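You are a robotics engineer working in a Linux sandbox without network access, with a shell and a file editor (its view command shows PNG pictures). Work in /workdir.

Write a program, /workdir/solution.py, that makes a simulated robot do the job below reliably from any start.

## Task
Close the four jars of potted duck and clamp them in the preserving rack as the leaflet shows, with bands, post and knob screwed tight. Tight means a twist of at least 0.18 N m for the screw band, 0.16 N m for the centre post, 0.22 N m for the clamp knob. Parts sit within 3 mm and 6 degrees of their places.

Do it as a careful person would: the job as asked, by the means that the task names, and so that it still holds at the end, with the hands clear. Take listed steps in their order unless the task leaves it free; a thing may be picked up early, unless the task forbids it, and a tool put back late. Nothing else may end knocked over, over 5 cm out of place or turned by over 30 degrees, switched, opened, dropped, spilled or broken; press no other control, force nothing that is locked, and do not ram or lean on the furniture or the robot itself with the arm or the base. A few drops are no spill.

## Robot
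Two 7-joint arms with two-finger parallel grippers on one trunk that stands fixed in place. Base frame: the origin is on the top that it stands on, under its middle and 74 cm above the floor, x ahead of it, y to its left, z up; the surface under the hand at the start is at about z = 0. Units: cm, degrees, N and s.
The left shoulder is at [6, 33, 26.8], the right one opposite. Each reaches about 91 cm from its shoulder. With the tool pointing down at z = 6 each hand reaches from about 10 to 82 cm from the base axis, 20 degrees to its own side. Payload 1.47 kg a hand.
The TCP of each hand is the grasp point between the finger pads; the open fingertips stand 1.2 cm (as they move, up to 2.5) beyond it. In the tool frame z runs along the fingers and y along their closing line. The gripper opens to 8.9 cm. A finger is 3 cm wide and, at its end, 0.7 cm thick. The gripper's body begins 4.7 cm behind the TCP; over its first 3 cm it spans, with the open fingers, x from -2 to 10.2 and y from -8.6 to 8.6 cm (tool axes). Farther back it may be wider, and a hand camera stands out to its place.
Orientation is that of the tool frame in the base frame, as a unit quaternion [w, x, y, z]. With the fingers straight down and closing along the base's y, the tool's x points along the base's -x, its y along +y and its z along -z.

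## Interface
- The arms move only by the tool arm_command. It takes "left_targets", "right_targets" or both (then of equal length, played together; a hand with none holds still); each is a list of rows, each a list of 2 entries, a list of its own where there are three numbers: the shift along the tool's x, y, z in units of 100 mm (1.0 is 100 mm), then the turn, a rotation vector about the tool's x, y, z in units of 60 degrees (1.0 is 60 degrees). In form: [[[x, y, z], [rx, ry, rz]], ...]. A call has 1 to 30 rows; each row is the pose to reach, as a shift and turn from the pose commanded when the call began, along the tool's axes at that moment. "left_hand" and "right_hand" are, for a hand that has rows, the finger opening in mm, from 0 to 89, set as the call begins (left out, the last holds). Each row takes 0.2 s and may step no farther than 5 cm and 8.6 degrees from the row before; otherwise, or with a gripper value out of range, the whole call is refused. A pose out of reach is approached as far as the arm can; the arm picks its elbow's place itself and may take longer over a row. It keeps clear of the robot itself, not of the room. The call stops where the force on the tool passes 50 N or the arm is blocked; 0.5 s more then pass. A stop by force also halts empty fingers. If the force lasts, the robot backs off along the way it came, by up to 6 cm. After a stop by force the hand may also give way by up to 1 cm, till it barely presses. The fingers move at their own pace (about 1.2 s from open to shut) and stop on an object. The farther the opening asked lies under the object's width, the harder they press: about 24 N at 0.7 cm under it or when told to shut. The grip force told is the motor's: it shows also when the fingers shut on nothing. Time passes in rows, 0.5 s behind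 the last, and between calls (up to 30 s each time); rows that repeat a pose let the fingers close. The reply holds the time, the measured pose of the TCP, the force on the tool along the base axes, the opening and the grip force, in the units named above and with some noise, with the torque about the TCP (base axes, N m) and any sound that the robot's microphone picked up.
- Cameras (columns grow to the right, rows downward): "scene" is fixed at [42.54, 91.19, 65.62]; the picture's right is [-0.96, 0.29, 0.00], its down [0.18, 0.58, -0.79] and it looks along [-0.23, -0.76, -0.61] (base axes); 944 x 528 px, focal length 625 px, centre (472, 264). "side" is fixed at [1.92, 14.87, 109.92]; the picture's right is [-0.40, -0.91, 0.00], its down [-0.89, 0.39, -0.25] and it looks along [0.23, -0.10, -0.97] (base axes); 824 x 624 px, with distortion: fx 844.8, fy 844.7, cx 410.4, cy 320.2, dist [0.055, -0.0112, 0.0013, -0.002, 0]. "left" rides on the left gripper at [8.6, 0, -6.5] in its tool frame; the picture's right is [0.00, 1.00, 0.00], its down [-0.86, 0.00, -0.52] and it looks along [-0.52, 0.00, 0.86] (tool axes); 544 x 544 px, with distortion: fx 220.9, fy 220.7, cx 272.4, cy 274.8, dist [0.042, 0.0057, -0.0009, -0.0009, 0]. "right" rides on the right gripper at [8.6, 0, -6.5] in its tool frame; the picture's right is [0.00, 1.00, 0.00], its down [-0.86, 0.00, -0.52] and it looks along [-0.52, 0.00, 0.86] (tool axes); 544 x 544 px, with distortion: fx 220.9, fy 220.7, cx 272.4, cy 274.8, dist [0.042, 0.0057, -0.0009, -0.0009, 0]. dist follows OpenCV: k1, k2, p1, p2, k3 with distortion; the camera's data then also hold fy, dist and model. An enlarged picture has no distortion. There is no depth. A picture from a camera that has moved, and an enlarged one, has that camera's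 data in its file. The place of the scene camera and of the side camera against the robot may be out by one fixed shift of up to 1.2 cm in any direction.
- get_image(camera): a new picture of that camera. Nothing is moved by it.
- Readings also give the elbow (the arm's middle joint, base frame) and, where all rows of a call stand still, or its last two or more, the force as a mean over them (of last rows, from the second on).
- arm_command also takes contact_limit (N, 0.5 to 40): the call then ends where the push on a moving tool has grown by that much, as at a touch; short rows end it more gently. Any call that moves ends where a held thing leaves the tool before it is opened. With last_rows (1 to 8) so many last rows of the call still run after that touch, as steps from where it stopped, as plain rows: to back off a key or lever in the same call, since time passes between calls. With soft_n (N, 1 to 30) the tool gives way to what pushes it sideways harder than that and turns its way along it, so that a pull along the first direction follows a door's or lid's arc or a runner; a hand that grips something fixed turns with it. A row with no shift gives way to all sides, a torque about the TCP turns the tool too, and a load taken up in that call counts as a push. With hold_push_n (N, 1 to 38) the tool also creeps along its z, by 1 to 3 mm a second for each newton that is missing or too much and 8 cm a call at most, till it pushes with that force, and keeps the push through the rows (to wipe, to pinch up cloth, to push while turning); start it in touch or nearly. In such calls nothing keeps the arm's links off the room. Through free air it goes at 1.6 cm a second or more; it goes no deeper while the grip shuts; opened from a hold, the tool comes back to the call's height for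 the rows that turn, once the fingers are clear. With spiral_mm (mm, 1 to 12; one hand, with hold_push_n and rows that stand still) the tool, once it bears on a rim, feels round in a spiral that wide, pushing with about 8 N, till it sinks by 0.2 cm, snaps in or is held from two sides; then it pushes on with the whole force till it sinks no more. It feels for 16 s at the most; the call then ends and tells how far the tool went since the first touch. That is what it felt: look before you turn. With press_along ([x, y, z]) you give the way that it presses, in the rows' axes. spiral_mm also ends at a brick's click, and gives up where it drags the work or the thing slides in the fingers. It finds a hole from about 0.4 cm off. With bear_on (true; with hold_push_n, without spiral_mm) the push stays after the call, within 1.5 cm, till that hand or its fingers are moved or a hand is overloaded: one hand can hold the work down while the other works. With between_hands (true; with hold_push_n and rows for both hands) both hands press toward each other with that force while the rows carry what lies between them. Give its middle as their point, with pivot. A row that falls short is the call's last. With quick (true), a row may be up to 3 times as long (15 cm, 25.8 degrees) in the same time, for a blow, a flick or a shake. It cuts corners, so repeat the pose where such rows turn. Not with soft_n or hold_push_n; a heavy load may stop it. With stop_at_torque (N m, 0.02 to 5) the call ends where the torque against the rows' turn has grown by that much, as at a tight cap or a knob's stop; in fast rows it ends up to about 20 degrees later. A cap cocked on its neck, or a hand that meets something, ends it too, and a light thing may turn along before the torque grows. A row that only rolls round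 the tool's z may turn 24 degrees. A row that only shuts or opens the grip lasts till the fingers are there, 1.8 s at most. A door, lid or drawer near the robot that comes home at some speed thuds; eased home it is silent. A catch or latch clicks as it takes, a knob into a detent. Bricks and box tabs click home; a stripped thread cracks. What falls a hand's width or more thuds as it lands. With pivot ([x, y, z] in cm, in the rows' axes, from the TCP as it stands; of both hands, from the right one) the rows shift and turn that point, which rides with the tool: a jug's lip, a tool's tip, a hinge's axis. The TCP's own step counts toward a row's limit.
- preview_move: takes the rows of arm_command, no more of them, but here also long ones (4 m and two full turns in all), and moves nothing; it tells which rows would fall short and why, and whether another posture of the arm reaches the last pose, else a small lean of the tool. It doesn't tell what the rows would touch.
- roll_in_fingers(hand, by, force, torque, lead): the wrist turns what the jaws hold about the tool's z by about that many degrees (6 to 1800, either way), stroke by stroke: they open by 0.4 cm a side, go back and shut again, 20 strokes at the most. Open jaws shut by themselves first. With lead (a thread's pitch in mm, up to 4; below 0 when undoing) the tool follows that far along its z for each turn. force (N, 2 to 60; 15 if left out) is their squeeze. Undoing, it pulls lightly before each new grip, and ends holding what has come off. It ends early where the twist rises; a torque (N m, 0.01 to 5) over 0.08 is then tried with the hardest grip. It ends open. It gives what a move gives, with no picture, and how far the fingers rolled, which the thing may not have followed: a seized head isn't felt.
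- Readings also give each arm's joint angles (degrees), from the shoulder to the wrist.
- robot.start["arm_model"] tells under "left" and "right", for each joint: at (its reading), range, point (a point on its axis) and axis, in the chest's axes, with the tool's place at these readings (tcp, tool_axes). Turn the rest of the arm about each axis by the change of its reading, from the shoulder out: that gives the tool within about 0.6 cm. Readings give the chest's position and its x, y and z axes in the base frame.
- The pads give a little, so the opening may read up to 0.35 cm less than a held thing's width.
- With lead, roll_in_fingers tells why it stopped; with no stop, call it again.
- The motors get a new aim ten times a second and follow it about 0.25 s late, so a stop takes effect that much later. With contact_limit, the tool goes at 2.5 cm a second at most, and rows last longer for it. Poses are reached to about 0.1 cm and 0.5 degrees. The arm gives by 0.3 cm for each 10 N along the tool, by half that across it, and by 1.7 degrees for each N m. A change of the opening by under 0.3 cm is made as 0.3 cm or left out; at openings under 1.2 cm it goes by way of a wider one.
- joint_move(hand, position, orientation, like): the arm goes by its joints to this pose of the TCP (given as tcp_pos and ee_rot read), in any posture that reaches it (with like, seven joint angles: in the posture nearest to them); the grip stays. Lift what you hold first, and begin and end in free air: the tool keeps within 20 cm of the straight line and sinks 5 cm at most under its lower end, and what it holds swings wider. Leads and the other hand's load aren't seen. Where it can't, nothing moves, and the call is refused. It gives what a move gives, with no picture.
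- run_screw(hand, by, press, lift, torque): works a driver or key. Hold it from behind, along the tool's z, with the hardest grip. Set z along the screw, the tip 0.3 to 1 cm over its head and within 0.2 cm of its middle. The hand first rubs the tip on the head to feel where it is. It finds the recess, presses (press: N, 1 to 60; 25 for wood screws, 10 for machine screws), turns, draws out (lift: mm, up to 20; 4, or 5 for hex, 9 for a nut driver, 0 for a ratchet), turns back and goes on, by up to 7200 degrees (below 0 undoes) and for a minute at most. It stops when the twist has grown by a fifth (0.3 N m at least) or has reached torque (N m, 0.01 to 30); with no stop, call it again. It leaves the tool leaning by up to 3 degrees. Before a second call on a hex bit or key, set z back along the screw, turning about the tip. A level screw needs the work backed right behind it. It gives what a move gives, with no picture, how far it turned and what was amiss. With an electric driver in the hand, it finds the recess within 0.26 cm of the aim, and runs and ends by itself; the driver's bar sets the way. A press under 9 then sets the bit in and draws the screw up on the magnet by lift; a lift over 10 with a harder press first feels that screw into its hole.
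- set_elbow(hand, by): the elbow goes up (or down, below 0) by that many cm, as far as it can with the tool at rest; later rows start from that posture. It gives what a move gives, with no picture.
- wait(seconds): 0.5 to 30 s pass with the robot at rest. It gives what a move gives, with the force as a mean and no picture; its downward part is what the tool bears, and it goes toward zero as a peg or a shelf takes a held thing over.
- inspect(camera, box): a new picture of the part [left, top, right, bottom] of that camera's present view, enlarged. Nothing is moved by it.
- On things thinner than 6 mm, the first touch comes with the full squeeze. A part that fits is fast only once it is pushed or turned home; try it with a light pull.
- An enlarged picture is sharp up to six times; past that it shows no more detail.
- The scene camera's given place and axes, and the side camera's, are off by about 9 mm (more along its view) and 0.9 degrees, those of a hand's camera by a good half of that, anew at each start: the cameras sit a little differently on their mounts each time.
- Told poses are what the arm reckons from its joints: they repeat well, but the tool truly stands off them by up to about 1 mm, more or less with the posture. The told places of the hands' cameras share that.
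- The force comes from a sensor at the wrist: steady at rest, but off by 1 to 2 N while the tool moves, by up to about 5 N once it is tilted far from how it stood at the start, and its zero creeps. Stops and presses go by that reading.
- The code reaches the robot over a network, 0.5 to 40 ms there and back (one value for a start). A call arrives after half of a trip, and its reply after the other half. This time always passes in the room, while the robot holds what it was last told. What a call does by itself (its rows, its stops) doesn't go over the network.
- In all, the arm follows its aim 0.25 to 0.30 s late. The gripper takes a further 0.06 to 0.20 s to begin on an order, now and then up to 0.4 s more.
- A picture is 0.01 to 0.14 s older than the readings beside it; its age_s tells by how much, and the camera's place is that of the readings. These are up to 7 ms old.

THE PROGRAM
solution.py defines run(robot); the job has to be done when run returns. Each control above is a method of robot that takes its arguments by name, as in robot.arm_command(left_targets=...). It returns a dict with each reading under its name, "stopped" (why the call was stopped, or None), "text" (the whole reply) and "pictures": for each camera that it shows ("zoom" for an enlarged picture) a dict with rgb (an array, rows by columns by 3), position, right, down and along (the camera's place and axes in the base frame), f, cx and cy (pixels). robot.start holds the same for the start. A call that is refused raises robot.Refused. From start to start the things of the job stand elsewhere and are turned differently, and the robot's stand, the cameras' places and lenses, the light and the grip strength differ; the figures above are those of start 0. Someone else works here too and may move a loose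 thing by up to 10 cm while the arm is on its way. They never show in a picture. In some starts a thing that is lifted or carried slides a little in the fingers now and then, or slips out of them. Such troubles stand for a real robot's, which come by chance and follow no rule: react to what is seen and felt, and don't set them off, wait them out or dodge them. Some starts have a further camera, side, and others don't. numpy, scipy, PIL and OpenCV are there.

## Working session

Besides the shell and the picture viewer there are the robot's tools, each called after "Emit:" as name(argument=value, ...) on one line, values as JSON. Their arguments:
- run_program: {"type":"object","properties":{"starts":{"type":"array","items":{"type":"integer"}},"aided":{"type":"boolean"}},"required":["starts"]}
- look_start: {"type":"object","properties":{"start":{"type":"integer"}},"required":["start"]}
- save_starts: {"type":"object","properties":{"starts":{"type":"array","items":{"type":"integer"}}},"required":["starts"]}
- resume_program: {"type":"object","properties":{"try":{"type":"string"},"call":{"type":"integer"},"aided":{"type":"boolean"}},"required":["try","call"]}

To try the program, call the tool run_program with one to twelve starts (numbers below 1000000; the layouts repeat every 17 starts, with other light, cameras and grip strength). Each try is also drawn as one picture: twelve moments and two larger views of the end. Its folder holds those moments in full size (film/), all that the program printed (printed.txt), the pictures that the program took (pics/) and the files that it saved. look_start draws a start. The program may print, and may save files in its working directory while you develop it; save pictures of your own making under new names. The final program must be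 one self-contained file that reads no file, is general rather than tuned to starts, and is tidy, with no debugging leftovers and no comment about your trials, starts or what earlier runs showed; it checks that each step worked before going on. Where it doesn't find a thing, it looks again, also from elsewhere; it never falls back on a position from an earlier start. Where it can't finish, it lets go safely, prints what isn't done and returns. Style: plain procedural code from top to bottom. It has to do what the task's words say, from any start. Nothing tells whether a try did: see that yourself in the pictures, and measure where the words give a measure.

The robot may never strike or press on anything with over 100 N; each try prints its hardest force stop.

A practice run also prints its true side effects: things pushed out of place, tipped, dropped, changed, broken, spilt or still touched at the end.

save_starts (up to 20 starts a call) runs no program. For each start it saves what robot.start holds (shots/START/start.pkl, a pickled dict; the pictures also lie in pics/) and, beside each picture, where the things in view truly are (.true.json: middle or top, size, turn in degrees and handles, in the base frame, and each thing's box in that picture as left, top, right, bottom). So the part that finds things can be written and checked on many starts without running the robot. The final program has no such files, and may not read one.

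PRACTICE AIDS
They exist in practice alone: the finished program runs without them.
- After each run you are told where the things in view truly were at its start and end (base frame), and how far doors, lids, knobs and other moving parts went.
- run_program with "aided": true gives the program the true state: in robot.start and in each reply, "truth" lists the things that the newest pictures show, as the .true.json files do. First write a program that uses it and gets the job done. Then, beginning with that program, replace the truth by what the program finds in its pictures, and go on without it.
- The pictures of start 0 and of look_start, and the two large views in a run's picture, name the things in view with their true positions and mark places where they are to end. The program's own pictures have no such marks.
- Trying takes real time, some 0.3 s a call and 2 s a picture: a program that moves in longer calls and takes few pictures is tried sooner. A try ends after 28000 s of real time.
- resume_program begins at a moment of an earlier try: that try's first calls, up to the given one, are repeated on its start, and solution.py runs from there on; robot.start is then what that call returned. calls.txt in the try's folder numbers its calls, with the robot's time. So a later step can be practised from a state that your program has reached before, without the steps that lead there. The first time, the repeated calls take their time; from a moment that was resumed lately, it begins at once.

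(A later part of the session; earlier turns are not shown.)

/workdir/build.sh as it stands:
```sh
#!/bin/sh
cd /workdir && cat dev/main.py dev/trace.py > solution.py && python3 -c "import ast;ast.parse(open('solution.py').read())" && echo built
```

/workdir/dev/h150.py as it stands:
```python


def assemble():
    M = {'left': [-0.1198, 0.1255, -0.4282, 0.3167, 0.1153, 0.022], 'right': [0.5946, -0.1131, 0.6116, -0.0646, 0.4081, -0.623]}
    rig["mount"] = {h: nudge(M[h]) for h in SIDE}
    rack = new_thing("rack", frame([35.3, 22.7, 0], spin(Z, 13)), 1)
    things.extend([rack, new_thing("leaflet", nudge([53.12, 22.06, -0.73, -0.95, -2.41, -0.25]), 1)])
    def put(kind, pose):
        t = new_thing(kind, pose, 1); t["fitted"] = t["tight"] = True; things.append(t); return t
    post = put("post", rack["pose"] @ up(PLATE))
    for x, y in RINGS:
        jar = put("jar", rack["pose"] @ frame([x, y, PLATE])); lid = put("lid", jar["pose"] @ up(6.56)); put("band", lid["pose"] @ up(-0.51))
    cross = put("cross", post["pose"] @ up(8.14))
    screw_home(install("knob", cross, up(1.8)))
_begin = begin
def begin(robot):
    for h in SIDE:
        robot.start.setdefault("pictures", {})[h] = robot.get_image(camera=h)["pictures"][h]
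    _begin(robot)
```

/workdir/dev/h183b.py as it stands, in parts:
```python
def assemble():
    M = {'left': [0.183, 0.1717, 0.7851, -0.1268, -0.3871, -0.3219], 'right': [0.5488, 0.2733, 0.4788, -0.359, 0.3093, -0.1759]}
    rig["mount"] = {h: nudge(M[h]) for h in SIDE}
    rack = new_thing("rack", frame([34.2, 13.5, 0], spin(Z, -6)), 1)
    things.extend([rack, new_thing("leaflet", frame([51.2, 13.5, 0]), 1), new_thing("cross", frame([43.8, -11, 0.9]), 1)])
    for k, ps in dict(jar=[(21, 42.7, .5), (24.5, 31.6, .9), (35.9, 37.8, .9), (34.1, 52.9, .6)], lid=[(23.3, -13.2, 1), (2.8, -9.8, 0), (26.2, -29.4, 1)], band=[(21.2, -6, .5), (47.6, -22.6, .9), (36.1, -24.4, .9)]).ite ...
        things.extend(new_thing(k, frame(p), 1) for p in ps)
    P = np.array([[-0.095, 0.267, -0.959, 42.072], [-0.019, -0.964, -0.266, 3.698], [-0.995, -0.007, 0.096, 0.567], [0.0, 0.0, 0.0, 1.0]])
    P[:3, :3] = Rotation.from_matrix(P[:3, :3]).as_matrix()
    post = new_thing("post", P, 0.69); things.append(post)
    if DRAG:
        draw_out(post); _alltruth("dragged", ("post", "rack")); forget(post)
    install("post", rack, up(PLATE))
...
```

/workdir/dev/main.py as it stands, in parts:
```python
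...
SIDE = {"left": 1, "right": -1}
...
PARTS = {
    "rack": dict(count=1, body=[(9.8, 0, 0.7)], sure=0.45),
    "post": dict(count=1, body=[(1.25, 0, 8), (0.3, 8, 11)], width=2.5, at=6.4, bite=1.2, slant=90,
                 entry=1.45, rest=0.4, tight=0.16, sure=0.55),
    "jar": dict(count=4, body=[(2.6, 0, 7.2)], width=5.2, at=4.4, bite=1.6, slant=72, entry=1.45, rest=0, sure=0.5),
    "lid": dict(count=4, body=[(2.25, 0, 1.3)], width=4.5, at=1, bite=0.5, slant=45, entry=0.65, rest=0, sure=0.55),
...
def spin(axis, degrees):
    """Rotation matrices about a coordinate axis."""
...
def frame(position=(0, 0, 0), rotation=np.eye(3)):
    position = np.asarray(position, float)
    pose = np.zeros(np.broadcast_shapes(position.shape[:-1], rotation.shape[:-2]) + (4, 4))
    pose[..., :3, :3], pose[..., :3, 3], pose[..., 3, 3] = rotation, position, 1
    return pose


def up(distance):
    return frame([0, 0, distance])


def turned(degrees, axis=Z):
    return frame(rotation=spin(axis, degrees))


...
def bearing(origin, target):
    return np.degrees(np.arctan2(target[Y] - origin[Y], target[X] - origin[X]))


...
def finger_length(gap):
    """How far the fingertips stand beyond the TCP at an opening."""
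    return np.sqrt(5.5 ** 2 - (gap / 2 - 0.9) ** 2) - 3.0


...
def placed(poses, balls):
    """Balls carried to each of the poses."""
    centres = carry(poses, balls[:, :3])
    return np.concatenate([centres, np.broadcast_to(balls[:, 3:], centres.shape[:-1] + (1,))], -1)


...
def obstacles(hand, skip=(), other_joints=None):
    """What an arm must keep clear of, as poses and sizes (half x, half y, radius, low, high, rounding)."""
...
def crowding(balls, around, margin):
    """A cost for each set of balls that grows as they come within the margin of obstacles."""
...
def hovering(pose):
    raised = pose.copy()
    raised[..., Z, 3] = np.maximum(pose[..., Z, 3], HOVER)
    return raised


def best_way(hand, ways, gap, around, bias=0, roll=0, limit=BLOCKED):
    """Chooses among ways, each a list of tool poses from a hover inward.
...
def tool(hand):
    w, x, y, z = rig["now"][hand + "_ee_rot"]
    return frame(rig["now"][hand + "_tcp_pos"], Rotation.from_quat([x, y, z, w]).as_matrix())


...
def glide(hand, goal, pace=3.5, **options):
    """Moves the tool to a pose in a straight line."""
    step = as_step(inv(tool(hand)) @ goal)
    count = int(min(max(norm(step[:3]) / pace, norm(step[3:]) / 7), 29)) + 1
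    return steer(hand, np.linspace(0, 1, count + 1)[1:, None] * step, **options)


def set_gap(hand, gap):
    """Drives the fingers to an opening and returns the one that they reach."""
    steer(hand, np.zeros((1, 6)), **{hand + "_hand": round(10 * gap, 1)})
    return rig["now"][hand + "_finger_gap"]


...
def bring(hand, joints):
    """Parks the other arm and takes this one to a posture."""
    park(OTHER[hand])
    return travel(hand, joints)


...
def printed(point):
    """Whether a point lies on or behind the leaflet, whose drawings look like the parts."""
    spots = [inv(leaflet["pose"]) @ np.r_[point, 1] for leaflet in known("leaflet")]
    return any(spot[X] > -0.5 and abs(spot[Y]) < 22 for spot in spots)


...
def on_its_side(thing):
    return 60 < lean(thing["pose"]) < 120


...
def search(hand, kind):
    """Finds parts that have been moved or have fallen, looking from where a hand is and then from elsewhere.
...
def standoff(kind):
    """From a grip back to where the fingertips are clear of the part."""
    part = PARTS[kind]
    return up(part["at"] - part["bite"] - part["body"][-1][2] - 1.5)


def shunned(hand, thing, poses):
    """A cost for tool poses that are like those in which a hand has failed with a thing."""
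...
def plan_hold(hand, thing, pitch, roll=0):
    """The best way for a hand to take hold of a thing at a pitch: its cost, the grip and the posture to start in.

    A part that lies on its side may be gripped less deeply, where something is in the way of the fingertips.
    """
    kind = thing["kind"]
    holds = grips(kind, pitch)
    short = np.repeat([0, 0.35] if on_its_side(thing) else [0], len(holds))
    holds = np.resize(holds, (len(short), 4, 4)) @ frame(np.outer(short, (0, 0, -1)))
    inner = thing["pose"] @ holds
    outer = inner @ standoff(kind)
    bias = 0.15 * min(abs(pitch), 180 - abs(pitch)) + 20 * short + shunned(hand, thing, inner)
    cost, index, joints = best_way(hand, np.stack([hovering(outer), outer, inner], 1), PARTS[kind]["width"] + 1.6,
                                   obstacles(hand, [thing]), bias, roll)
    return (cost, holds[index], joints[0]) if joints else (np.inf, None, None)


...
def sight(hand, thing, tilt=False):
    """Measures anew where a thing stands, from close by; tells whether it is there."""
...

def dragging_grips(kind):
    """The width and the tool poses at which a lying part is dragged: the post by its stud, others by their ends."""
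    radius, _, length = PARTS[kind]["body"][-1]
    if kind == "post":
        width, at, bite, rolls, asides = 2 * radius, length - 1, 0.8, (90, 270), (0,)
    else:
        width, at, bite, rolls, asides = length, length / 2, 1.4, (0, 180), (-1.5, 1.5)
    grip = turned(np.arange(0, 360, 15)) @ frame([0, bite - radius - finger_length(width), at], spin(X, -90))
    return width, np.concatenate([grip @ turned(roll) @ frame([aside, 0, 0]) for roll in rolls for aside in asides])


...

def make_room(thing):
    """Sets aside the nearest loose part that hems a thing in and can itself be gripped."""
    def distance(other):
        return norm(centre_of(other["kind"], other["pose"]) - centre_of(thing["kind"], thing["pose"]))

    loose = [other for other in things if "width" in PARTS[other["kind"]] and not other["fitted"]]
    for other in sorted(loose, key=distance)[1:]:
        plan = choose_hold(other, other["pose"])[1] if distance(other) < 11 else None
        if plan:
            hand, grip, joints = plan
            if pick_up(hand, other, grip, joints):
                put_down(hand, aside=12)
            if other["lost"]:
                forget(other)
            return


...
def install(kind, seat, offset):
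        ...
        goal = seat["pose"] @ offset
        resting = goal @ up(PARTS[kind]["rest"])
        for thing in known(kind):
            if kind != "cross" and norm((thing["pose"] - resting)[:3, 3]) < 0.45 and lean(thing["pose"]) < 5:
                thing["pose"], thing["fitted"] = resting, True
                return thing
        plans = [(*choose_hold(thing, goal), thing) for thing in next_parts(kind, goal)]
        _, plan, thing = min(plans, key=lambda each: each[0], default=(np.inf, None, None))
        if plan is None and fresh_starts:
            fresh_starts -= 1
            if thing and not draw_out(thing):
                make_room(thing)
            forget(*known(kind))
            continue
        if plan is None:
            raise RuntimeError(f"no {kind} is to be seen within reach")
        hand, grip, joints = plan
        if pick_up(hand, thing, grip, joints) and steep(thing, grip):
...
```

View /workdir/runs/048_start183/film.png

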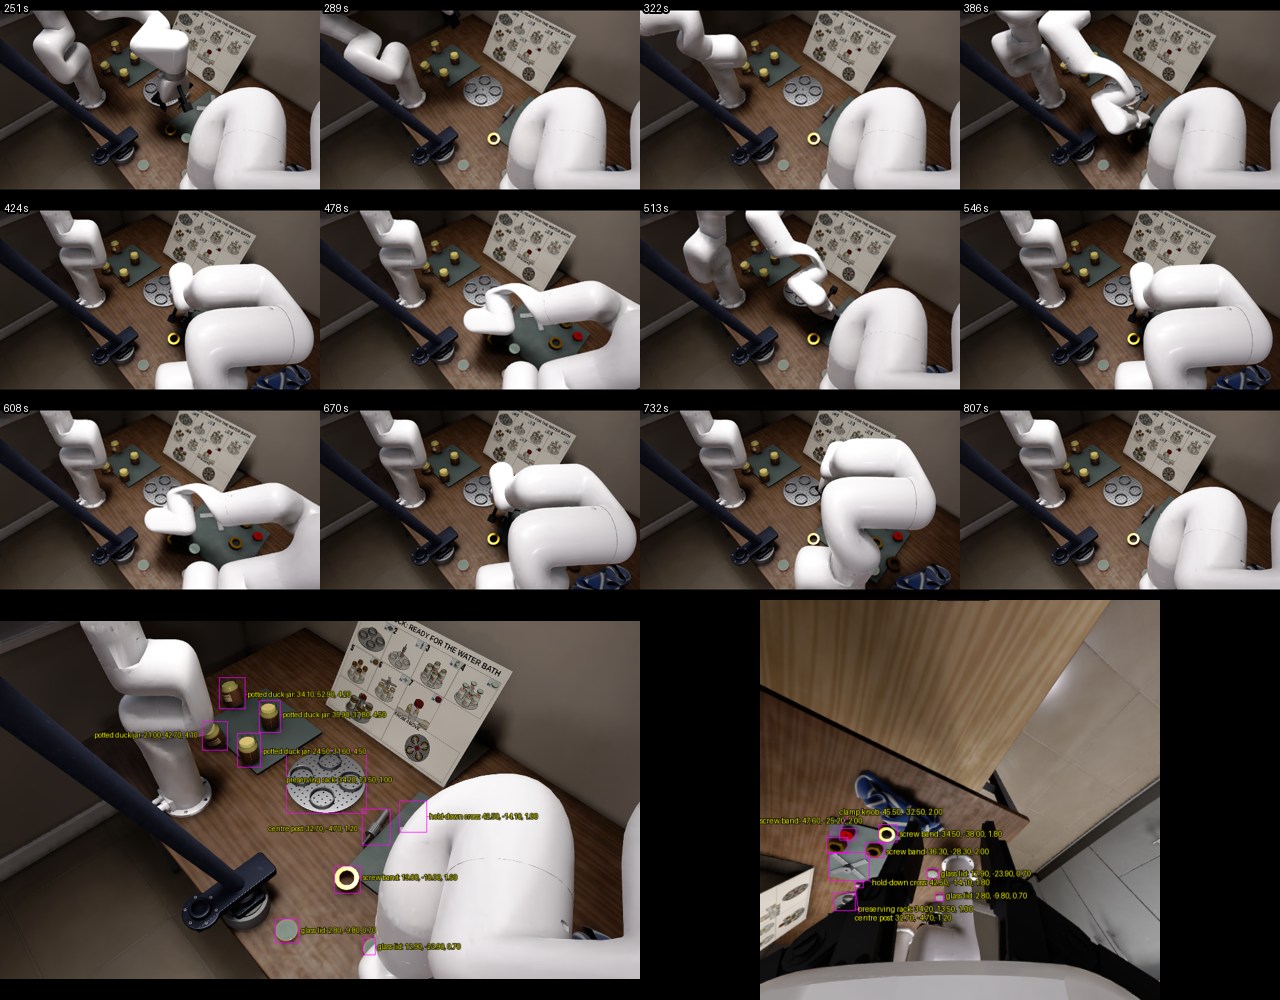

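```bash
cd /workdir && awk '/>> pick_up/{n++} n==1||n==2||n==12||n==14' runs/048_start183/printed.txt | grep -vE "TRUTH|thing |^---|joint" | cut -c1-215 | sed -E 's/ q \[[^]]*\]//' | head -60
```

```text
[ 352] >> pick_up left post [37.98 -3.09  0.8 ] lean 85.1 pitch 45
[ 379] arm_c l {'left_hand': 41.0} [26.18, -6.56, 21.98] gap 4.08 F [0.8, 0.0, 0.5] Tz -0.02   
[ 379]   fit#59 post [37.95 -3.13  0.78] lean 85.1 score 0.63 delta [ 0.02  0.03  0.04  0.    0.   -0.  ] TRUE off [ 0.01 -0.03  0.05] tilt 86 yaw -57.0
[ 385] arm_c l {'contact_limit': 6} [26.16, -6.56, 8.4] gap 4.08 F [1.1, 0.0, 0.4] Tz 0.0   
[ 385]   fit#60 post [37.92 -3.19  0.77] lean 86.2 score 0.69 delta [ 0.02  0.05  0.04  0.31  1.01 -0.  ] TRUE off [ 0.05 -0.    0.16] tilt 86 yaw -57.0
[ 385]   fit#61 post [37.92 -3.19  0.77] lean 86.2 score 0.69 delta [ 0.69  0.05  0.07  0.3  -3.8   0.  ] TRUE off [0.05 0.   0.17] tilt 86 yaw -57.0
[ 386] arm_c l {'contact_limit': 6} [25.97, -6.58, 8.08] gap 4.08 F [0.8, -0.2, 0.4] Tz 0.01   
[ 392] arm_c l {'contact_limit': 5} [29.68, -5.65, 3.67] gap 4.08 F [1.0, 0.3, 0.7] Tz -0.03  STOP stopped in row 23 (left hand): the force on the tool changed by as much as was as
[ 393] arm_c l  [25.9, -6.54, 8.12] gap 4.08 F [0.7, -0.3, 0.7] Tz 0.01   
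[ 393] << pick_up False
[ 393] CHOOSE post [32.65 -4.7   1.14] lean 86 score 0.73 17.29186997758788 [-1.74  0.    6.97]
[ 393] >> pick_up right post [37.92 -3.19  0.77] lean 86.2 pitch 72
[ 398] arm_c l  [25.97, -6.55, 22.08] gap 4.08 F [0.6, -0.3, -0.1] Tz 0.01   
[ 410] arm_c r {'right_hand': 41.0} [29.63, -5.55, 22.04] gap 4.13 F [-0.6, 0.3, -0.1] Tz -0.03   
[ 410]   fit#62 post [38.03 -3.16  0.73] lean 86.2 score 0.68 delta [ 0.03  0.   -0.11 -0.   -0.   -0.  ] TRUE off [-0.05 -0.03  0.1 ] tilt 86 yaw -59.0
[ 415] arm_c r {'contact_limit': 6} [29.7, -5.54, 9.92] gap 4.13 F [-0.6, 0.4, -0.2] Tz -0.03   
[ 415]   fit#63 post [38.04 -3.21  0.81] lean 86.0 score 0.80 delta [-0.08  0.05  0.01  0.38 -0.13  0.  ] TRUE off [-0.06 -0.01  0.01] tilt 86 yaw -59.0
[ 415]   fit#64 post [38.04 -3.21  0.81] lean 86.0 score 0.79 delta [ 0.45  0.05  0.02  0.38 -3.99  0.  ] TRUE off [-0.06 -0.01  0.  ] tilt 86 yaw -59.0
[ 416] arm_c r {'contact_limit': 6} [29.89, -5.54, 10.17] gap 4.13 F [-0.9, 0.6, -0.1] Tz -0.02   
[ 422] arm_c r {'contact_limit': 5} [31.33, -5.04, 3.58] gap 4.13 F [-0.7, 0.8, 0.6] Tz -0.03  STOP stopped in row 25 (right hand): the force on the tool changed by as much as was a
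[ 424] arm_c r  [29.66, -5.49, 10.14] gap 4.13 F [-0.8, 0.6, 0.0] Tz -0.04   
[ 424] << pick_up False
[ 424] CHOOSE post [32.76 -4.69  1.19] lean 86 score 0.73 19.084492564966915 [-1.61  0.    7.33]
[ 701] >> pick_up right post [38.04 -3.27  0.8 ] lean 85.9 pitch 90
[ 708] arm_c l  [27.91, -5.91, 22.01] gap 4.08 F [0.4, -0.2, 1.1] Tz -0.01   
[ 718] arm_c r {'right_hand': 41.0} [32.54, -4.74, 22.01] gap 4.13 F [-0.1, -0.1, -0.6] Tz 0.0   
[ 718]   fit#92 post [37.93 -3.29  0.66] lean 85.9 score 0.64 delta [ 0.14 -0.01  0.1  -0.   -0.    0.  ] TRUE off [0.07 0.01 0.14] tilt 86 yaw -61.0
[ 723] arm_c r {'contact_limit': 6} [32.39, -4.75, 10.17] gap 4.13 F [-0.3, 0.1, -0.4] Tz 0.0   
[ 723]   fit#93 post [37.92 -3.33  0.59] lean 84.7 score 0.64 delta [ 0.08  0.03  0.01 -0.16 -1.14  0.  ] TRUE off [0.06 0.06 0.11] tilt 86 yaw -61.0
[ 723]   fit#94 post [37.93 -3.33  0.61] lean 84.9 score 0.64 delta [ 0.63  0.03  0.04 -0.17 -5.14  0.  ] TRUE off [0.06 0.06 0.09] tilt 86 yaw -61.0
[ 724] arm_c r {'contact_limit': 6} [32.57, -4.76, 10.26] gap 4.13 F [-0.2, 0.1, -0.7] Tz -0.01   
[ 730] arm_c r {'contact_limit': 5} [31.96, -4.97, 3.41] gap 4.13 F [-0.9, -0.1, 0.7] Tz -0.01  STOP stopped in row 25 (right hand): the force on the tool changed by as much as was asked
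[ 732] arm_c r  [32.5, -4.83, 10.27] gap 4.13 F [0.1, 0.2, -0.8] Tz -0.01   
[ 732] << pick_up False
[ 732] CHOOSE post [32.64 -4.76  1.11] lean 85 score 0.73 45.5196824361285 [-1.61  0.    7.33]
[ 765] >> pick_up right post [37.96 -3.3   0.68] lean 83.6 pitch 30
[ 775] arm_c l  [28.21, -5.77, 22.02] gap 4.08 F [1.2, 0.1, 0.7] Tz -0.01   
[ 785] arm_c r {'right_hand': 41.0} [24.87, -6.82, 21.98] gap 4.13 F [-0.2, 0.4, 0.2] Tz -0.05   
[ 785]   fit#98 post [37.96 -3.3   0.98] lean 83.6 score 0.65 delta [-0.3   0.    0.04  0.    0.    0.  ] TRUE off [ 0.02  0.02 -0.4 ] tilt 86 yaw -61.0
[ 793] arm_c r {'contact_limit': 6} [24.86, -6.8, 7.08] gap 4.13 F [0.0, 0.2, 0.5] Tz -0.02   
[ 793]   fit#99 post [37.99 -3.29  0.9 ] lean 85.5 score 0.78 delta [ 0.07  0.   -0.04 -0.06  1.94 -0.  ] TRUE off [-0.    0.02 -0.13] tilt 86 yaw -61.0
[ 793]   fit#100 post [38.03 -3.28  0.87] lean 85.8 score 0.78 delta [ 1.    0.   -0.02 -0.   -4.17 -0.  ] TRUE off [-0.03  0.01 -0.07] tilt 86 yaw -61.0
[ 794] arm_c r {'contact_limit': 6} [24.65, -6.82, 6.48] gap 4.13 F [-0.4, 0.3, 0.5] Tz -0.04   
[ 799] arm_c r {'contact_limit': 5} [28.9, -5.82, 3.5] gap 4.13 F [0.0, 0.1, 0.8] Tz -0.05  STOP stopped in row 20 (right hand): the force on the tool changed by as much as was 
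[ 801] arm_c r  [24.68, -6.85, 6.44] gap 4.13 F [-0.2, 0.7, -0.1] Tz -0.09   
[ 801] << pick_up False
Stopped: the post could not be put in its place.
[ 802] arm_c r  [24.65, -6.79, 22.04] gap 4.13 F [0.0, 0.6, 0.0] Tz -0.07   
Not done: 1 x post not in place.
Not done: 4 x jar not in place.
Not done: 4 x lid not in place.
Not done: 4 x band not in place.
Not done: 1 x cross not in place.
Not done: 1 x knob not in place.
```

```bash
cd /workdir && python - <<'E'
s=open('dev/main.py').read()
def rep(old,new):
    global s
    assert s.count(old)==1,old
    s=s.replace(old,new)
rep('''    A part that lies on its side may be gripped less deeply, where something is in the way of the fingertips.
''','''    A fallen post may be gripped less deeply, since the edge of the rack or of a mat can stop the fingertips.
''')
rep('''    short = np.repeat([0, 0.35] if on_its_side(thing) else [0], len(holds))
    holds = np.resize(holds, (len(short), 4, 4)) @ frame(np.outer(short, (0, 0, -1)))
    inner = thing["pose"] @ holds
    outer = inner @ standoff(kind)
    bias = 0.15 * min(abs(pitch), 180 - abs(pitch)) + 20 * short + shunned(hand, thing, inner)
''','''    bias = np.full(len(holds), 0.15 * min(abs(pitch), 180 - abs(pitch)))
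    if kind == "post" and on_its_side(thing):
        holds = np.concatenate([holds, holds @ up(-0.35)])
        bias = np.r_[bias + 7, bias] if thing["failures"] else np.r_[bias, bias + 7]
    inner = thing["pose"] @ holds
    outer = inner @ standoff(kind)
    bias += shunned(hand, thing, inner)
''')
a=s.index('def dragging_grips(kind):'); b=s.index('def make_room(thing):')
s=s[:a]+'''def spare_grips(kind):
    """Other grips on a lying part, with their width: the post by its stud, any other by its two ends."""
    radius, _, length = PARTS[kind]["body"][-1]
    if kind == "post":
        width, at, bite, rolls, asides = 2 * radius, length - 1.2, 0.8, (90, 270), (0,)
    else:
        width, at, bite, rolls, asides = length, length / 2, 1.4, (0, 180), (-1.5, 1.5)
    grip = turned(np.arange(0, 360, 15)) @ frame([0, bite - radius - finger_length(width), at], spin(X, -90))
    return np.concatenate([grip @ turned(roll) @ frame([aside, 0, 0]) for roll in rolls for aside in asides]), width


def draw_out(thing):
    """Lifts a part that lies hemmed in on its side a little and moves it into the open; tells whether it did."""
    if not on_its_side(thing):
        return False
    holds, width = spare_grips(thing["kind"])
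    spine = np.linspace((0, 0, 0, 0.4), (0, 0, PARTS[thing["kind"]]["body"][-1][2], 0.4), 5)
    inner, lift, plans = thing["pose"] @ holds, (0, 0, 1.5), []
    for hand in SIDE:
        around = obstacles(hand, [thing])
        for pull in spin(Z, np.arange(0, 360, 30)) @ (8, 0, 0):
            shifts = frame([(0, 0, 6), pull + (0, 0, 0.2), pull / 2 + lift, (0, 0, 0)])
            ways = np.stack([hovering(inner), *(shift @ inner for shift in shifts)], 1)
            brushing = crowding(placed(shifts[1:3] @ thing["pose"], spine)[None], around, 2)
            plans.append((*best_way(hand, ways, width + 1.6, around, brushing), hand, pull))
    _, index, joints, hand, pull = min(plans, key=lambda each: each[0])
    if not (joints and bring(hand, joints[0])):
        return False
    set_gap(hand, width + 1.6)
    if glide(hand, up(3) @ inner[index], 1, contact_limit=6) or not sight(hand, thing, tilt=True):
        return False
    if glide(hand, thing["pose"] @ holds[index], 0.3, contact_limit=5):
        return False
    set_gap(hand, max(width - 1.2, 0))
    for shift, limit in ((lift, 10), (pull, 6), (np.negative(lift), 4)):
        glide(hand, frame(shift) @ tool(hand), 0.3, contact_limit=limit)
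    set_gap(hand, width + 1.6)
    return True


'''+s[b:]
rep('''        if plan is None and fresh_starts:
''','''        if fresh_starts and (plan is None or on_its_side(thing) and len(thing["failures"]) > 3):
''')
open('dev/main.py','w').write(s)
h=open('dev/h183b.py').read()
h=h.replace('frame([43.8, -11, 0.9])','frame([42.5, -14.1, 0.9], spin(Z, 6))').replace('(23.3, -13.2, 1)','(22.4, -18.6, 1)').replace('(21.2, -6, .5)','(19, -10, .5)').replace('(26.2, -29.4, 1)','(27, -34.3, 1)').replace('(47.6, -22.6, .9), (36.1, -24.4, .9)','(47.6, -25.2, .9), (36.3, -28.3, .9)')
import re
P=re.search(r'CHOOSE post .*?(\d\.\d+) \[',open('runs/048_start183/printed.txt').read())
h=re.sub(r'    P = np.array.*\n.*\n','    P = frame([37.98, -3.09, 0.8], spin(Z, bearing((37.98, -3.09), (32.72, -4.63))) @ spin(Y, 85.1))\n',h)
open('dev/h183c.py','w').write(h)
E
grep -n "P = " dev/h183c.py; awk '$2>=270 && $2<=290' runs/048_start183/calls.txt | head -8; ls runs | grep 150; for d in runs/*_start150; do echo $d $(wc -l < $d/calls.txt) $(grep -c draw_out $d/printed.txt) $(head -c 60 $d/printed.txt | head -1); done
(cat dev/main.py dev/trace.py dev/h183c.py; echo "DRAG = False") > solution.py && python -c "import ast;ast.parse(open('solution.py').read())" && echo ok
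```

```text
10:    P = frame([37.98, -3.09, 0.8], spin(Z, bearing((37.98, -3.09), (32.72, -4.63))) @ spin(Y, 85.1))
179 272.5 s arm_command
180 273.7 s arm_command
181 273.7 s get_image
182 275.6 s arm_command
183 276.6 s arm_command
184 276.6 s inspect
185 276.6 s inspect
186 276.7 s inspect
033_start150
034_start150
035_start150
036_start150
037_start150
038_start150
039_start150
040_start150
041_start150
runs/033_start150 944 0 Stopped: no knob is to be seen within reach.
runs/034_start150 806 0 time_s: 1502.0
runs/035_start150 800 0 ['time_s: 1503.2', 'left_tcp_pos: [35.25, 22.61, 14.3]', 'le
runs/036_start150 801 0 start [35.19, 22.69, 14.31] [-0.3, 1.3, -0.2] stopped in row
runs/037_start150 138 0 MOUNTS = {'left': [-0.1198, 0.1255, -0.4282, 0.3167, 0.1153,
runs/038_start150 945 8 [1503] >> install knob
runs/039_start150 829 0 -45 45 0 [21.0, 3.0, 24.0, 156.0, -1.0, 66.0, 1.0] [11.1, 10
runs/040_start150 943 8 [1503] >> install knob
runs/041_start150 928 2 [1503] >> install knob
ok
```

Emit:
resume_program(try="048_start183", call=183, aided=true)

```text
start 183: the program ran to its end; ended at 360 s after 42 calls; force stops 0; side effects: none; picture: runs/049_start183/film.png
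truly, at the start (base frame, cm): preserving rack middle [34.2, 13.5, 1.0], turned -96.0 degrees; potted duck jar middle [21.0, 42.7, 4.1], turned -40.0 degrees; glass lid middle [23.3, -13.2, 1.6], turned -6.0 degrees; potted duck jar middle [24.5, 31.6, 4.5], turned -141.0 degrees; glass lid middle [2.8, -9.8, 0.7], turned 72.0 degrees; potted duck jar middle [35.9, 37.8, 4.5], turned 77.0 degrees; glass lid middle [12.9, -23.9, 0.7], turned 13.0 degrees; potted duck jar middle [34.1, 52.9, 4.2], turned -81.0 degrees; glass lid middle [26.2, -29.4, 1.6], turned -90.0 degrees; hold-down cross middle [43.8, -11.0, 1.8], turned -90.0 degrees; screw band middle [33.2, -6.0, 2.0], turned 90.0 degrees; screw band middle [47.6, -22.6, 2.0], turned -118.0 degrees; screw band middle [36.1, -24.4, 2.0], turned 106.0 degrees; screw band middle [33.3, -33.8, 1.8], turned 160.0 degrees; centre post middle [39.8, 48.0, 6.4], turned 90.0 degrees; clamp knob middle [44.7, -29.6, 2.0], turned -16.0 degrees
truly, at the end (base frame, cm): preserving rack middle [34.2, 13.5, 1.0], turned -96.0 degrees; potted duck jar middle [21.0, 42.7, 4.1], turned -40.0 degrees; glass lid middle [22.3, -18.6, 1.6], turned 0.0 degrees; potted duck jar middle [24.5, 31.6, 4.5], turned -141.0 degrees; glass lid middle [2.8, -9.8, 0.7], turned 72.0 degrees; potted duck jar middle [35.9, 37.8, 4.5], turned 77.0 degrees; glass lid middle [12.9, -23.9, 0.7], turned 13.0 degrees; potted duck jar middle [34.1, 52.9, 4.2], turned -81.0 degrees; glass lid middle [27.0, -34.4, 1.6], turned -84.0 degrees; hold-down cross middle [42.4, -14.2, 1.8], turned -84.0 degrees; screw band middle [19.2, -10.0, 1.6], turned -33.0 degrees; screw band middle [47.5, -25.2, 2.0], turned -112.0 degrees; screw band middle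 [36.3, -28.3, 2.0], turned 112.0 degrees; screw band middle [34.5, -38.0, 1.8], turned 166.0 degrees; centre post middle [34.2, 13.5, 6.6], turned -66.0 degrees; clamp knob middle [45.4, -32.5, 2.0], turned -9.0 degrees
-------------------------------------------------------------------------------------------------------------------------------------------------------------------------------------------------------------------------------------------------------------------------------------------------------------------------------------------------------------------------------------------------------------------------------------------------------------------------------------------------------------------------------------------------------------------------------------------------------------------------------------------------------------------------------------------------------------------------------------------------------------------------------------------------------------------------------------------------------------------------------------------------------------------------------------------------------------------------------------------------------------------------------------------------------------------------------------------------------------------------------------------------------------------------------------------------------------------------------------------------------------------------------------------------------------------------------------------------------------------------------------------------------------------------------------------------------------------------------------------------------------------------------------------------------------------------------------------------------------------------------------------------------------------------------------------------------------------------------------------------------------------------------------------------------------------------------------------------------------------------------------------------------------------------------------------------------------------------------------------------------------------------------------------------------------------------------------------------------------------------------------------------------------------------------------------------------------------------------------------------------------------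--------------------------------------------------------------------------------------------------------------------------------------------------------------------------------------------------------------------------------------------------------------------------------------------------------------------------------
```

```bash
cd /workdir && d=$(ls -d runs/* | tail -1); echo $d; grep -E "FINDS|CHOOSE|>>|<<|Stopped|Not done|STOP|REFUSED" $d/printed.txt | sed -E 's/ q \[[^]]*\]//' | cut -c1-150 | head -40; awk '$2>=1500 && $2<=1504' runs/041_start150/calls.txt | head; (cat dev/main.py dev/trace.py dev/h183c.py; echo "DRAG = True") > solution.py
```

```text
runs/049_start183
[ 277] >> install post
[ 277] CHOOSE post [32.72 -4.63  1.27] lean 85 score 0.69 13.273648789775692 [-1.34 -0.    7.74]
[ 277] >> pick_up left post [37.98 -3.09  0.8 ] lean 85.1 pitch 45
[ 294] arm_c l {'contact_limit': 5} [29.8, -5.55, 3.7] gap 4.13 F [0.5, -0.4, 0.3] Tz 0.02  STOP stopped in row 23 (left hand): the force on the tool 
[ 296] << pick_up False
[ 296] CHOOSE post [32.69 -4.69  1.12] lean 86 score 0.69 16.145737354882606 [-2.07  0.    7.07]
[ 296] >> pick_up right post [37.97 -3.19  0.73] lean 86.0 pitch 72
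[ 325] arm_c r {'contact_limit': 5} [31.3, -5.02, 3.61] gap 4.13 F [-0.4, 0.4, 0.4] Tz -0.01  STOP stopped in row 25 (right hand): the force on the to
[ 330] << pick_up True
[ 330] >> set_on right
[ 342] >> lower_onto right goal [34.13 13.56  0.66]
[ 348] arm_c r {'contact_limit': 4} [35.67, 11.65, 8.27] gap 2.4 F [0.2, -0.2, -0.5] Tz 0.1  STOP stopped in row 17 (right hand): the force on the too
[ 348] << lower_onto True
[ 352] << set_on True
[ 352] << install 
Not done: 1 x post not screwed tight.
Not done: 4 x jar not in place.
Not done: 4 x lid not in place.
Not done: 4 x band not in place.
Not done: 1 x cross not in place.
Not done: 1 x knob not in place.
794 1502.0 s arm_command
795 1503.2 s arm_command
796 1503.2 s get_image
797 1503.2 s get_image
```

Emit:
resume_program(try="048_start183", call=183, aided=true)

```text
start 183: the program ran to its end; ended at 602 s after 190 calls; force stops 0; side effects: none; picture: runs/050_start183/film.png
truly, at the start (base frame, cm): preserving rack middle [34.2, 13.5, 1.0], turned -96.0 degrees; potted duck jar middle [21.0, 42.7, 4.1], turned -40.0 degrees; glass lid middle [23.3, -13.2, 1.6], turned -6.0 degrees; potted duck jar middle [24.5, 31.6, 4.5], turned -141.0 degrees; glass lid middle [2.8, -9.8, 0.7], turned 72.0 degrees; potted duck jar middle [35.9, 37.8, 4.5], turned 77.0 degrees; glass lid middle [12.9, -23.9, 0.7], turned 13.0 degrees; potted duck jar middle [34.1, 52.9, 4.2], turned -81.0 degrees; glass lid middle [26.2, -29.4, 1.6], turned -90.0 degrees; hold-down cross middle [43.8, -11.0, 1.8], turned -90.0 degrees; screw band middle [33.2, -6.0, 2.0], turned 90.0 degrees; screw band middle [47.6, -22.6, 2.0], turned -118.0 degrees; screw band middle [36.1, -24.4, 2.0], turned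 106.0 degrees; screw band middle [33.3, -33.8, 1.8], turned 160.0 degrees; centre post middle [39.8, 48.0, 6.4], turned 90.0 degrees; clamp knob middle [44.7, -29.6, 2.0], turned -16.0 degrees
truly, at the end (base frame, cm): preserving rack middle [34.2, 13.4, 1.0], turned -96.0 degrees; potted duck jar middle [21.0, 42.7, 4.1], turned -40.0 degrees; glass lid middle [22.3, -18.6, 1.6], turned 0.0 degrees; potted duck jar middle [24.5, 31.6, 4.5], turned -141.0 degrees; glass lid middle [2.8, -9.8, 0.7], turned 72.0 degrees; potted duck jar middle [35.9, 37.8, 4.5], turned 77.0 degrees; glass lid middle [12.9, -23.9, 0.7], turned 13.0 degrees; potted duck jar middle [34.1, 52.9, 4.2], turned -81.0 degrees; glass lid middle [27.0, -34.4, 1.6], turned -84.0 degrees; hold-down cross middle [42.4, -14.1, 1.8], turned -84.0 degrees; screw band middle [19.3, -10.0, 1.6], turned -34.0 degrees; screw band middle [47.5, -25.2, 2.0], turned -112.0 degrees; screw band middle [36.3, -28.3, 2.0], turned 112.0 degrees; screw band middle [34.5, -38.0, 1.8], turned 166.0 degrees; centre post middle [34.2, 13.4, 6.6], turned -66.0 degrees; clamp knob middle [45.4, -32.5, 2.0], turned -9.0 degrees
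------------------------------------------------------------------------------------------------------------------------------------------------------------------------------------------------------------------------------------------------------------------------------------------------------------------------------------------------------------------------------------------------------------------------------------------------------------------------------------------------------------------------------------------------------------------------------------------------------------------------------------------------------------------------------------------------------------------------------------------------------------------------------------------------------------------------------------------------------------------------------------------------------------------------------------------------------------------------------------------------------------------------------------------------------------------------------------------------------------------------------------------------------------------------------------------------------------------------------------------------------------------------------------------------------------------------------------------------------------------------------------------------------------------------------------------------------------------------------------------------------------------------------------------------------------------------------------------------------------------------------------------------------------------------------------------------------------------------------------------------------------------------------------------------------------------------------------------------------------------------------------------------------------------------------------------------------------------------------------------------------------------------------------------------------------------------------------------------------------------------------------------------------------------------------------------------------------------------------------------------------------------------------------------------------------------------------------------------------------------------------------------------------------------------------------------------------------------------------------------------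---------------------------------------------------------------------------------------------------
```

```bash
cd /workdir && d=$(ls -d runs/* | tail -1); echo $d; sed -n 1,15p $d/printed.txt | sed -E 's/ q \[[^]]*\]//' | cut -c1-170; grep -E "CHOOSE|>>|<<|Stopped|REFUSED" $d/printed.txt | cut -c1-130 | head -30; cat dev/main.py dev/trace.py dev/h150.py > solution.py
```

```text
runs/050_start183
[ 277] >> draw_out post [37.98 -3.09  0.8 ] lean 85.1
[ 280] joint l  [28.18, 33.97, 35.48] gap 2.21 F [0.6, -0.8, 0.5] Tz 0.0   
[ 283] joint l  [28.07, 73.86, 36.05] gap 2.21 F [0.7, -0.4, 0.2] Tz -0.01   
[ 286] joint r  [28.38, -39.88, 32.08] gap 8.88 F [-0.4, 0.1, 0.0] Tz -0.01   
[ 288] joint r  [28.77, -5.71, 22.02] gap 8.88 F [0.0, 0.1, -0.1] Tz 0.0   
[ 290] arm_c r {'right_hand': 22.0} [28.82, -5.78, 22.03] gap 2.21 F [-0.4, 0.0, -0.2] Tz 0.0   
[ 296] arm_c r {'contact_limit': 6} [28.68, -5.8, 6.56] gap 2.21 F [-0.3, 0.1, -0.4] Tz 0.0   
[ 296]   fit#1 post [37.96 -3.19  0.83] lean 85.7 score 0.80 delta [-0.03  0.09  0.04  0.28  0.64 -0.  ] TRUE off [0.01 0.   0.06] tilt 86 yaw -57.0
[ 296]   fit#2 post [37.97 -3.19  0.83] lean 85.8 score 0.80 delta [ 0.65  0.09  0.07  0.27 -4.25  0.  ] TRUE off [0.01 0.   0.06] tilt 86 yaw -57.0
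[ 300] arm_c r {'contact_limit': 5} [28.74, -5.78, 3.54] gap 2.21 F [-0.5, 0.0, -0.1] Tz 0.0   
[ 301] arm_c r {'right_hand': 0} [28.74, -5.77, 3.53] gap 0.51 F [-0.3, 0.1, -0.1] Tz 0.0   
[ 303] arm_c r {'contact_limit': 10} [28.75, -5.88, 5.04] gap 0.51 F [-0.4, -0.3, -1.7] Tz -0.02   
[ 308] arm_c r {'contact_limit': 6} [35.66, -1.8, 5.04] gap 0.51 F [-0.4, -0.1, -1.6] Tz 0.0   
[ 310] arm_c r {'contact_limit': 4} [35.61, -1.77, 3.55] gap 0.51 F [-0.3, 0.1, -1.4] Tz 0.0   
[ 312] arm_c r {'right_hand': 22.0} [35.6, -1.78, 3.54] gap 2.21 F [-0.4, -0.1, -0.2] Tz -0.01   
[ 277] >> draw_out post [37.98 -3.09  0.8 ] lean 85.1
[ 312] << draw_out True
[ 312] >> install post
[ 312] >> search left post
[ 469] << search 
[ 469] CHOOSE post [39.6  -0.72  1.  ] lean 86 score 0.70 15.097409293287257 [-1.61  0.    7.33]
[ 469] >> pick_up left post [44.89  0.73  0.6 ] lean 85.8 pitch 60
[ 512] << pick_up True
[ 512] >> set_on left
[ 517] << set_on False
[ 517] >> put_down left
[ 537] << put_down 
[ 537] >> find_rack_again 
[ 542] >> look_around left ['rack']
[ 542] << look_around 
[ 542] << find_rack_again 
[ 542] CHOOSE post [40.84  0.79  5.56] lean 0 score 0.70 0.15144279808569555 [-0.   -0.    7.69]
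[ 542] >> pick_up right post [40.85  0.77  0.06] lean 0.2 pitch 0
[ 572] << pick_up True
[ 572] >> set_on right
[ 586] >> lower_onto right goal [34.19 13.47  0.65]
[ 592] << lower_onto True
[ 596] << set_on True
[ 596] << install 
```

Emit:
resume_program(try="033_start150", call=795, aided=true)

```text
start 150: the program ran to its end; ended at 2805 s after 959 calls; force stops 0; side effects: none; picture: runs/051_start150/film.png
truly, at the start (base frame, cm): preserving rack middle [35.4, 22.8, 1.0], turned 12.0 degrees; potted duck jar middle [30.1, 42.8, 4.5], turned -172.0 degrees; glass lid middle [22.2, 1.5, 1.3], turned -4.0 degrees; potted duck jar middle [21.4, 43.3, 4.2], turned -173.0 degrees; glass lid middle [16.8, -8.6, 0.7], turned 166.0 degrees; potted duck jar middle [43.1, 48.5, 4.5], turned -166.0 degrees; glass lid middle [25.8, -5.3, 1.6], turned 17.0 degrees; potted duck jar middle [34.0, 61.2, 4.5], turned -166.0 degrees; glass lid middle [13.0, -18.0, 0.7], turned -75.0 degrees; hold-down cross middle [43.8, -1.0, 1.8], turned -90.0 degrees; screw band middle [33.2, 4.0, 2.0], turned 90.0 degrees; screw band middle [50.2, -17.3, 2.0], turned -51.0 degrees; screw band middle [33.2, -11.6, 2.0], turned 90.0 degrees; screw band middle [33.2, -19.4, 2.0], turned 90.0 degrees; centre post middle [39.8, 58.0, 6.4], turned 90.0 degrees; clamp knob middle [42.1, -17.4, 2.0], turned 140.0 degrees
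truly, at the end (base frame, cm): preserving rack middle [35.3, 22.7, 1.0], turned 13.0 degrees; potted duck jar middle [32.1, 17.7, 4.3], turned 145.0 degrees; glass lid middle [32.1, 17.6, 7.9], turned -63.0 degrees; potted duck jar middle [40.3, 19.5, 4.3], turned 19.0 degrees; glass lid middle [30.1, 26.0, 7.9], turned 119.0 degrees; potted duck jar middle [30.2, 26.0, 4.3], turned 132.0 degrees; glass lid middle [38.6, 27.9, 7.9], turned 19.0 degrees; potted duck jar middle [38.6, 27.9, 4.3], turned -105.0 degrees; glass lid middle [40.4, 19.5, 7.9], turned 102.0 degrees; hold-down cross middle [35.3, 22.6, 9.7], turned -77.0 degrees; screw band middle [32.1, 17.7, 7.7], turned 29.0 degrees; screw band middle [38.6, 27.9, 7.7], turned -25.0 degrees; screw band middle [40.3, 19.5, 7.7], turned -36.0 degrees; screw band middle [30.2, 26.0, 7.7], turned -20.0 degrees; centre post middle [35.3, 22.7, 6.2], turned 16.0 degrees; clamp knob middle [35.4, 22.0, 12.4], turned -56.0 degrees
-----------------------------------------------------------------------------------------------------------------------------------------------------------------------------------------------------------------------------------------------------------------------------------------------------------------------------------------------------------------------------------------------------------------------------------------------------------------------------------------------------------------------------------------------------------------------------------------------------------------------------------------------------------------------------------------------------------------------------------------------------------------------------------------------------------------------------------------------------------------------------------------------------------------------------------------------------------------------------------------------------------------------------------------------------------------------------------------------------------------------------------------------------------------------------------------------------------------------------------------------------------------------------------------------------------------------------------------------------------------------------------------------------------------------------------------------------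----------------------------------------------------------------------------------------------------------------------------------------------------------------------------------------------------------------------------------------------------------------------------------------------------------------------------------------------------------------------------------------------------------------------------------------------------------------------------------------------------------------------------------------------------------------------------------------------------------------------------------------------------------------------------------------------------------------------------------------------------------------------------------------------------------------------------------------------------------------------------------------------------------------------------------------------------------------------------------------------------------------------------------------------------------------------------------------------------------------------------------------------
```

```bash
cd /workdir && cp dev/main_043.py solution.py; d=$(ls -d runs/* | tail -1); echo $d; grep -A16 ">> draw_out" $d/printed.txt | sed -E 's/ q \[[^]]*\]//' | cut -c1-150 | head -20; grep -E ">>|<<|Stopped|REFUSED|Not done" $d/printed.txt | cut -c1-130 | head -30
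```

```text
runs/051_start150
[1522] >> draw_out knob [11.63 25.57  1.51] lean 89.8
[1540] joint r  [27.95, -73.96, 35.98] gap 7.2 F [-0.2, 0.3, 0.3] Tz -0.01   
[1542] joint l  [14.54, 25.59, 21.96] gap 4.95 F [-0.6, 0.2, -0.5] Tz 0.0   
[1543] arm_c l {'left_hand': 37.0} [14.68, 25.58, 22.04] gap 3.67 F [-0.4, 0.3, -0.1] Tz 0.01   
[1550] arm_c l {'contact_limit': 6} [14.58, 25.6, 6.28] gap 3.67 F [-0.4, 0.3, 0.2] Tz 0.02   
[1550]   fit#27 knob [11.95 25.67  1.29] lean 87.6 score 0.70 delta [ 0.21 -0.26  0.2   3.67 -2.2  -0.  ] TRUE off [-0.18  0.07  0.46] tilt 90 yaw -20
[1550]   fit#28 knob [11.96 25.67  1.29] lean 87.6 score 0.69 delta [ 0.22 -0.28  0.2   3.66 -2.41 -0.  ] TRUE off [-0.19  0.08  0.46] tilt 90 yaw -20
[1553] arm_c l {'contact_limit': 5} [14.91, 25.35, 3.24] gap 3.67 F [-0.3, -0.1, -0.1] Tz -0.02   
[1554] arm_c l {'left_hand': 9.0} [14.91, 25.36, 3.24] gap 2.08 F [-0.5, -0.2, -0.1] Tz -0.02   
[1556] arm_c l {'contact_limit': 10} [14.87, 25.19, 3.56] gap 2.12 F [-1.0, -3.0, 0.2] Tz 0.13  STOP stopped in row 4 (left hand): the force on the to
[1562] arm_c l {'contact_limit': 6} [14.89, 17.35, 3.48] gap 2.12 F [-0.5, 0.0, -0.6] Tz -0.02   
[1563] arm_c l {'contact_limit': 4} [14.87, 17.32, 3.29] gap 2.12 F [-0.5, 0.0, 0.3] Tz 0.0  STOP stopped in row 3 (left hand): the force on the tool 
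[1564] arm_c l {'left_hand': 37.0} [14.87, 17.32, 3.28] gap 3.73 F [-0.6, 0.2, -0.3] Tz -0.01   
[1564] << draw_out True
[1564] >> search left knob
[1566] arm_c l  [14.9, 17.41, 21.97] gap 3.73 F [-0.5, -0.2, -0.3] Tz -0.04   
[1567] arm_c l  [14.94, 17.4, 29.1] gap 3.73 F [-0.5, 0.3, -0.4] Tz 0.0   
--
[1689] >> draw_out knob [21.04 20.41  1.9 ] lean 90.1
[1699] arm_c r  [19.15, 14.93, 21.97] gap 5.4 F [-0.7, -0.7, 0.4] Tz 0.0   
[1503] >> install knob
[1503] >> search left knob
[1522] << search 
[1522] >> draw_out knob [11.63 25.57  1.51] lean 89.8
[1564] << draw_out True
[1564] >> search left knob
[1567] << search 
[1567] >> pick_up left knob [12.58 20.3   1.29] lean 89.0 pitch 72
[1584] REFUSED joint_move {'hand': 'left', 'position': [11.4, 17.7, 22.0], 'orientation': [-0.07950548868291135, 0.831629216020438
[1587] REFUSED joint_move {'hand': 'left', 'position': [11.4, 17.7, 22.0], 'orientation': [-0.07950548868291135, 0.831629216020438
[1596] << pick_up False
[1596] >> pick_up left knob [12.58 20.3   1.29] lean 89.0 pitch 72
[1604] REFUSED joint_move {'hand': 'left', 'position': [11.4, 17.7, 22.0], 'orientation': [-0.07950548868291135, 0.831629216020438
[1605] REFUSED joint_move {'hand': 'left', 'position': [11.4, 17.7, 22.0], 'orientation': [-0.07950548868291135, 0.831629216020438
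[1613] << pick_up False
[1613] >> pick_up left knob [12.58 20.3   1.29] lean 89.0 pitch 60
[1642] << pick_up True
[1642] >> pass_over left
[1642] << pass_over False
[1642] >> put_down left
[1661] << put_down 
[1661] >> pick_up right knob [20.88 20.24  2.26] lean 90.2 pitch 30
[1689] << pick_up False
[1689] >> draw_out knob [21.04 20.41  1.9 ] lean 90.1
[1725] << draw_out True
[1725] >> search right knob
[1728] << search 
[1728] >> pick_up right knob [14.19 17.1   1.44] lean 90.2 pitch 72
[1766] << pick_up True
[1766] >> pass_over right
```

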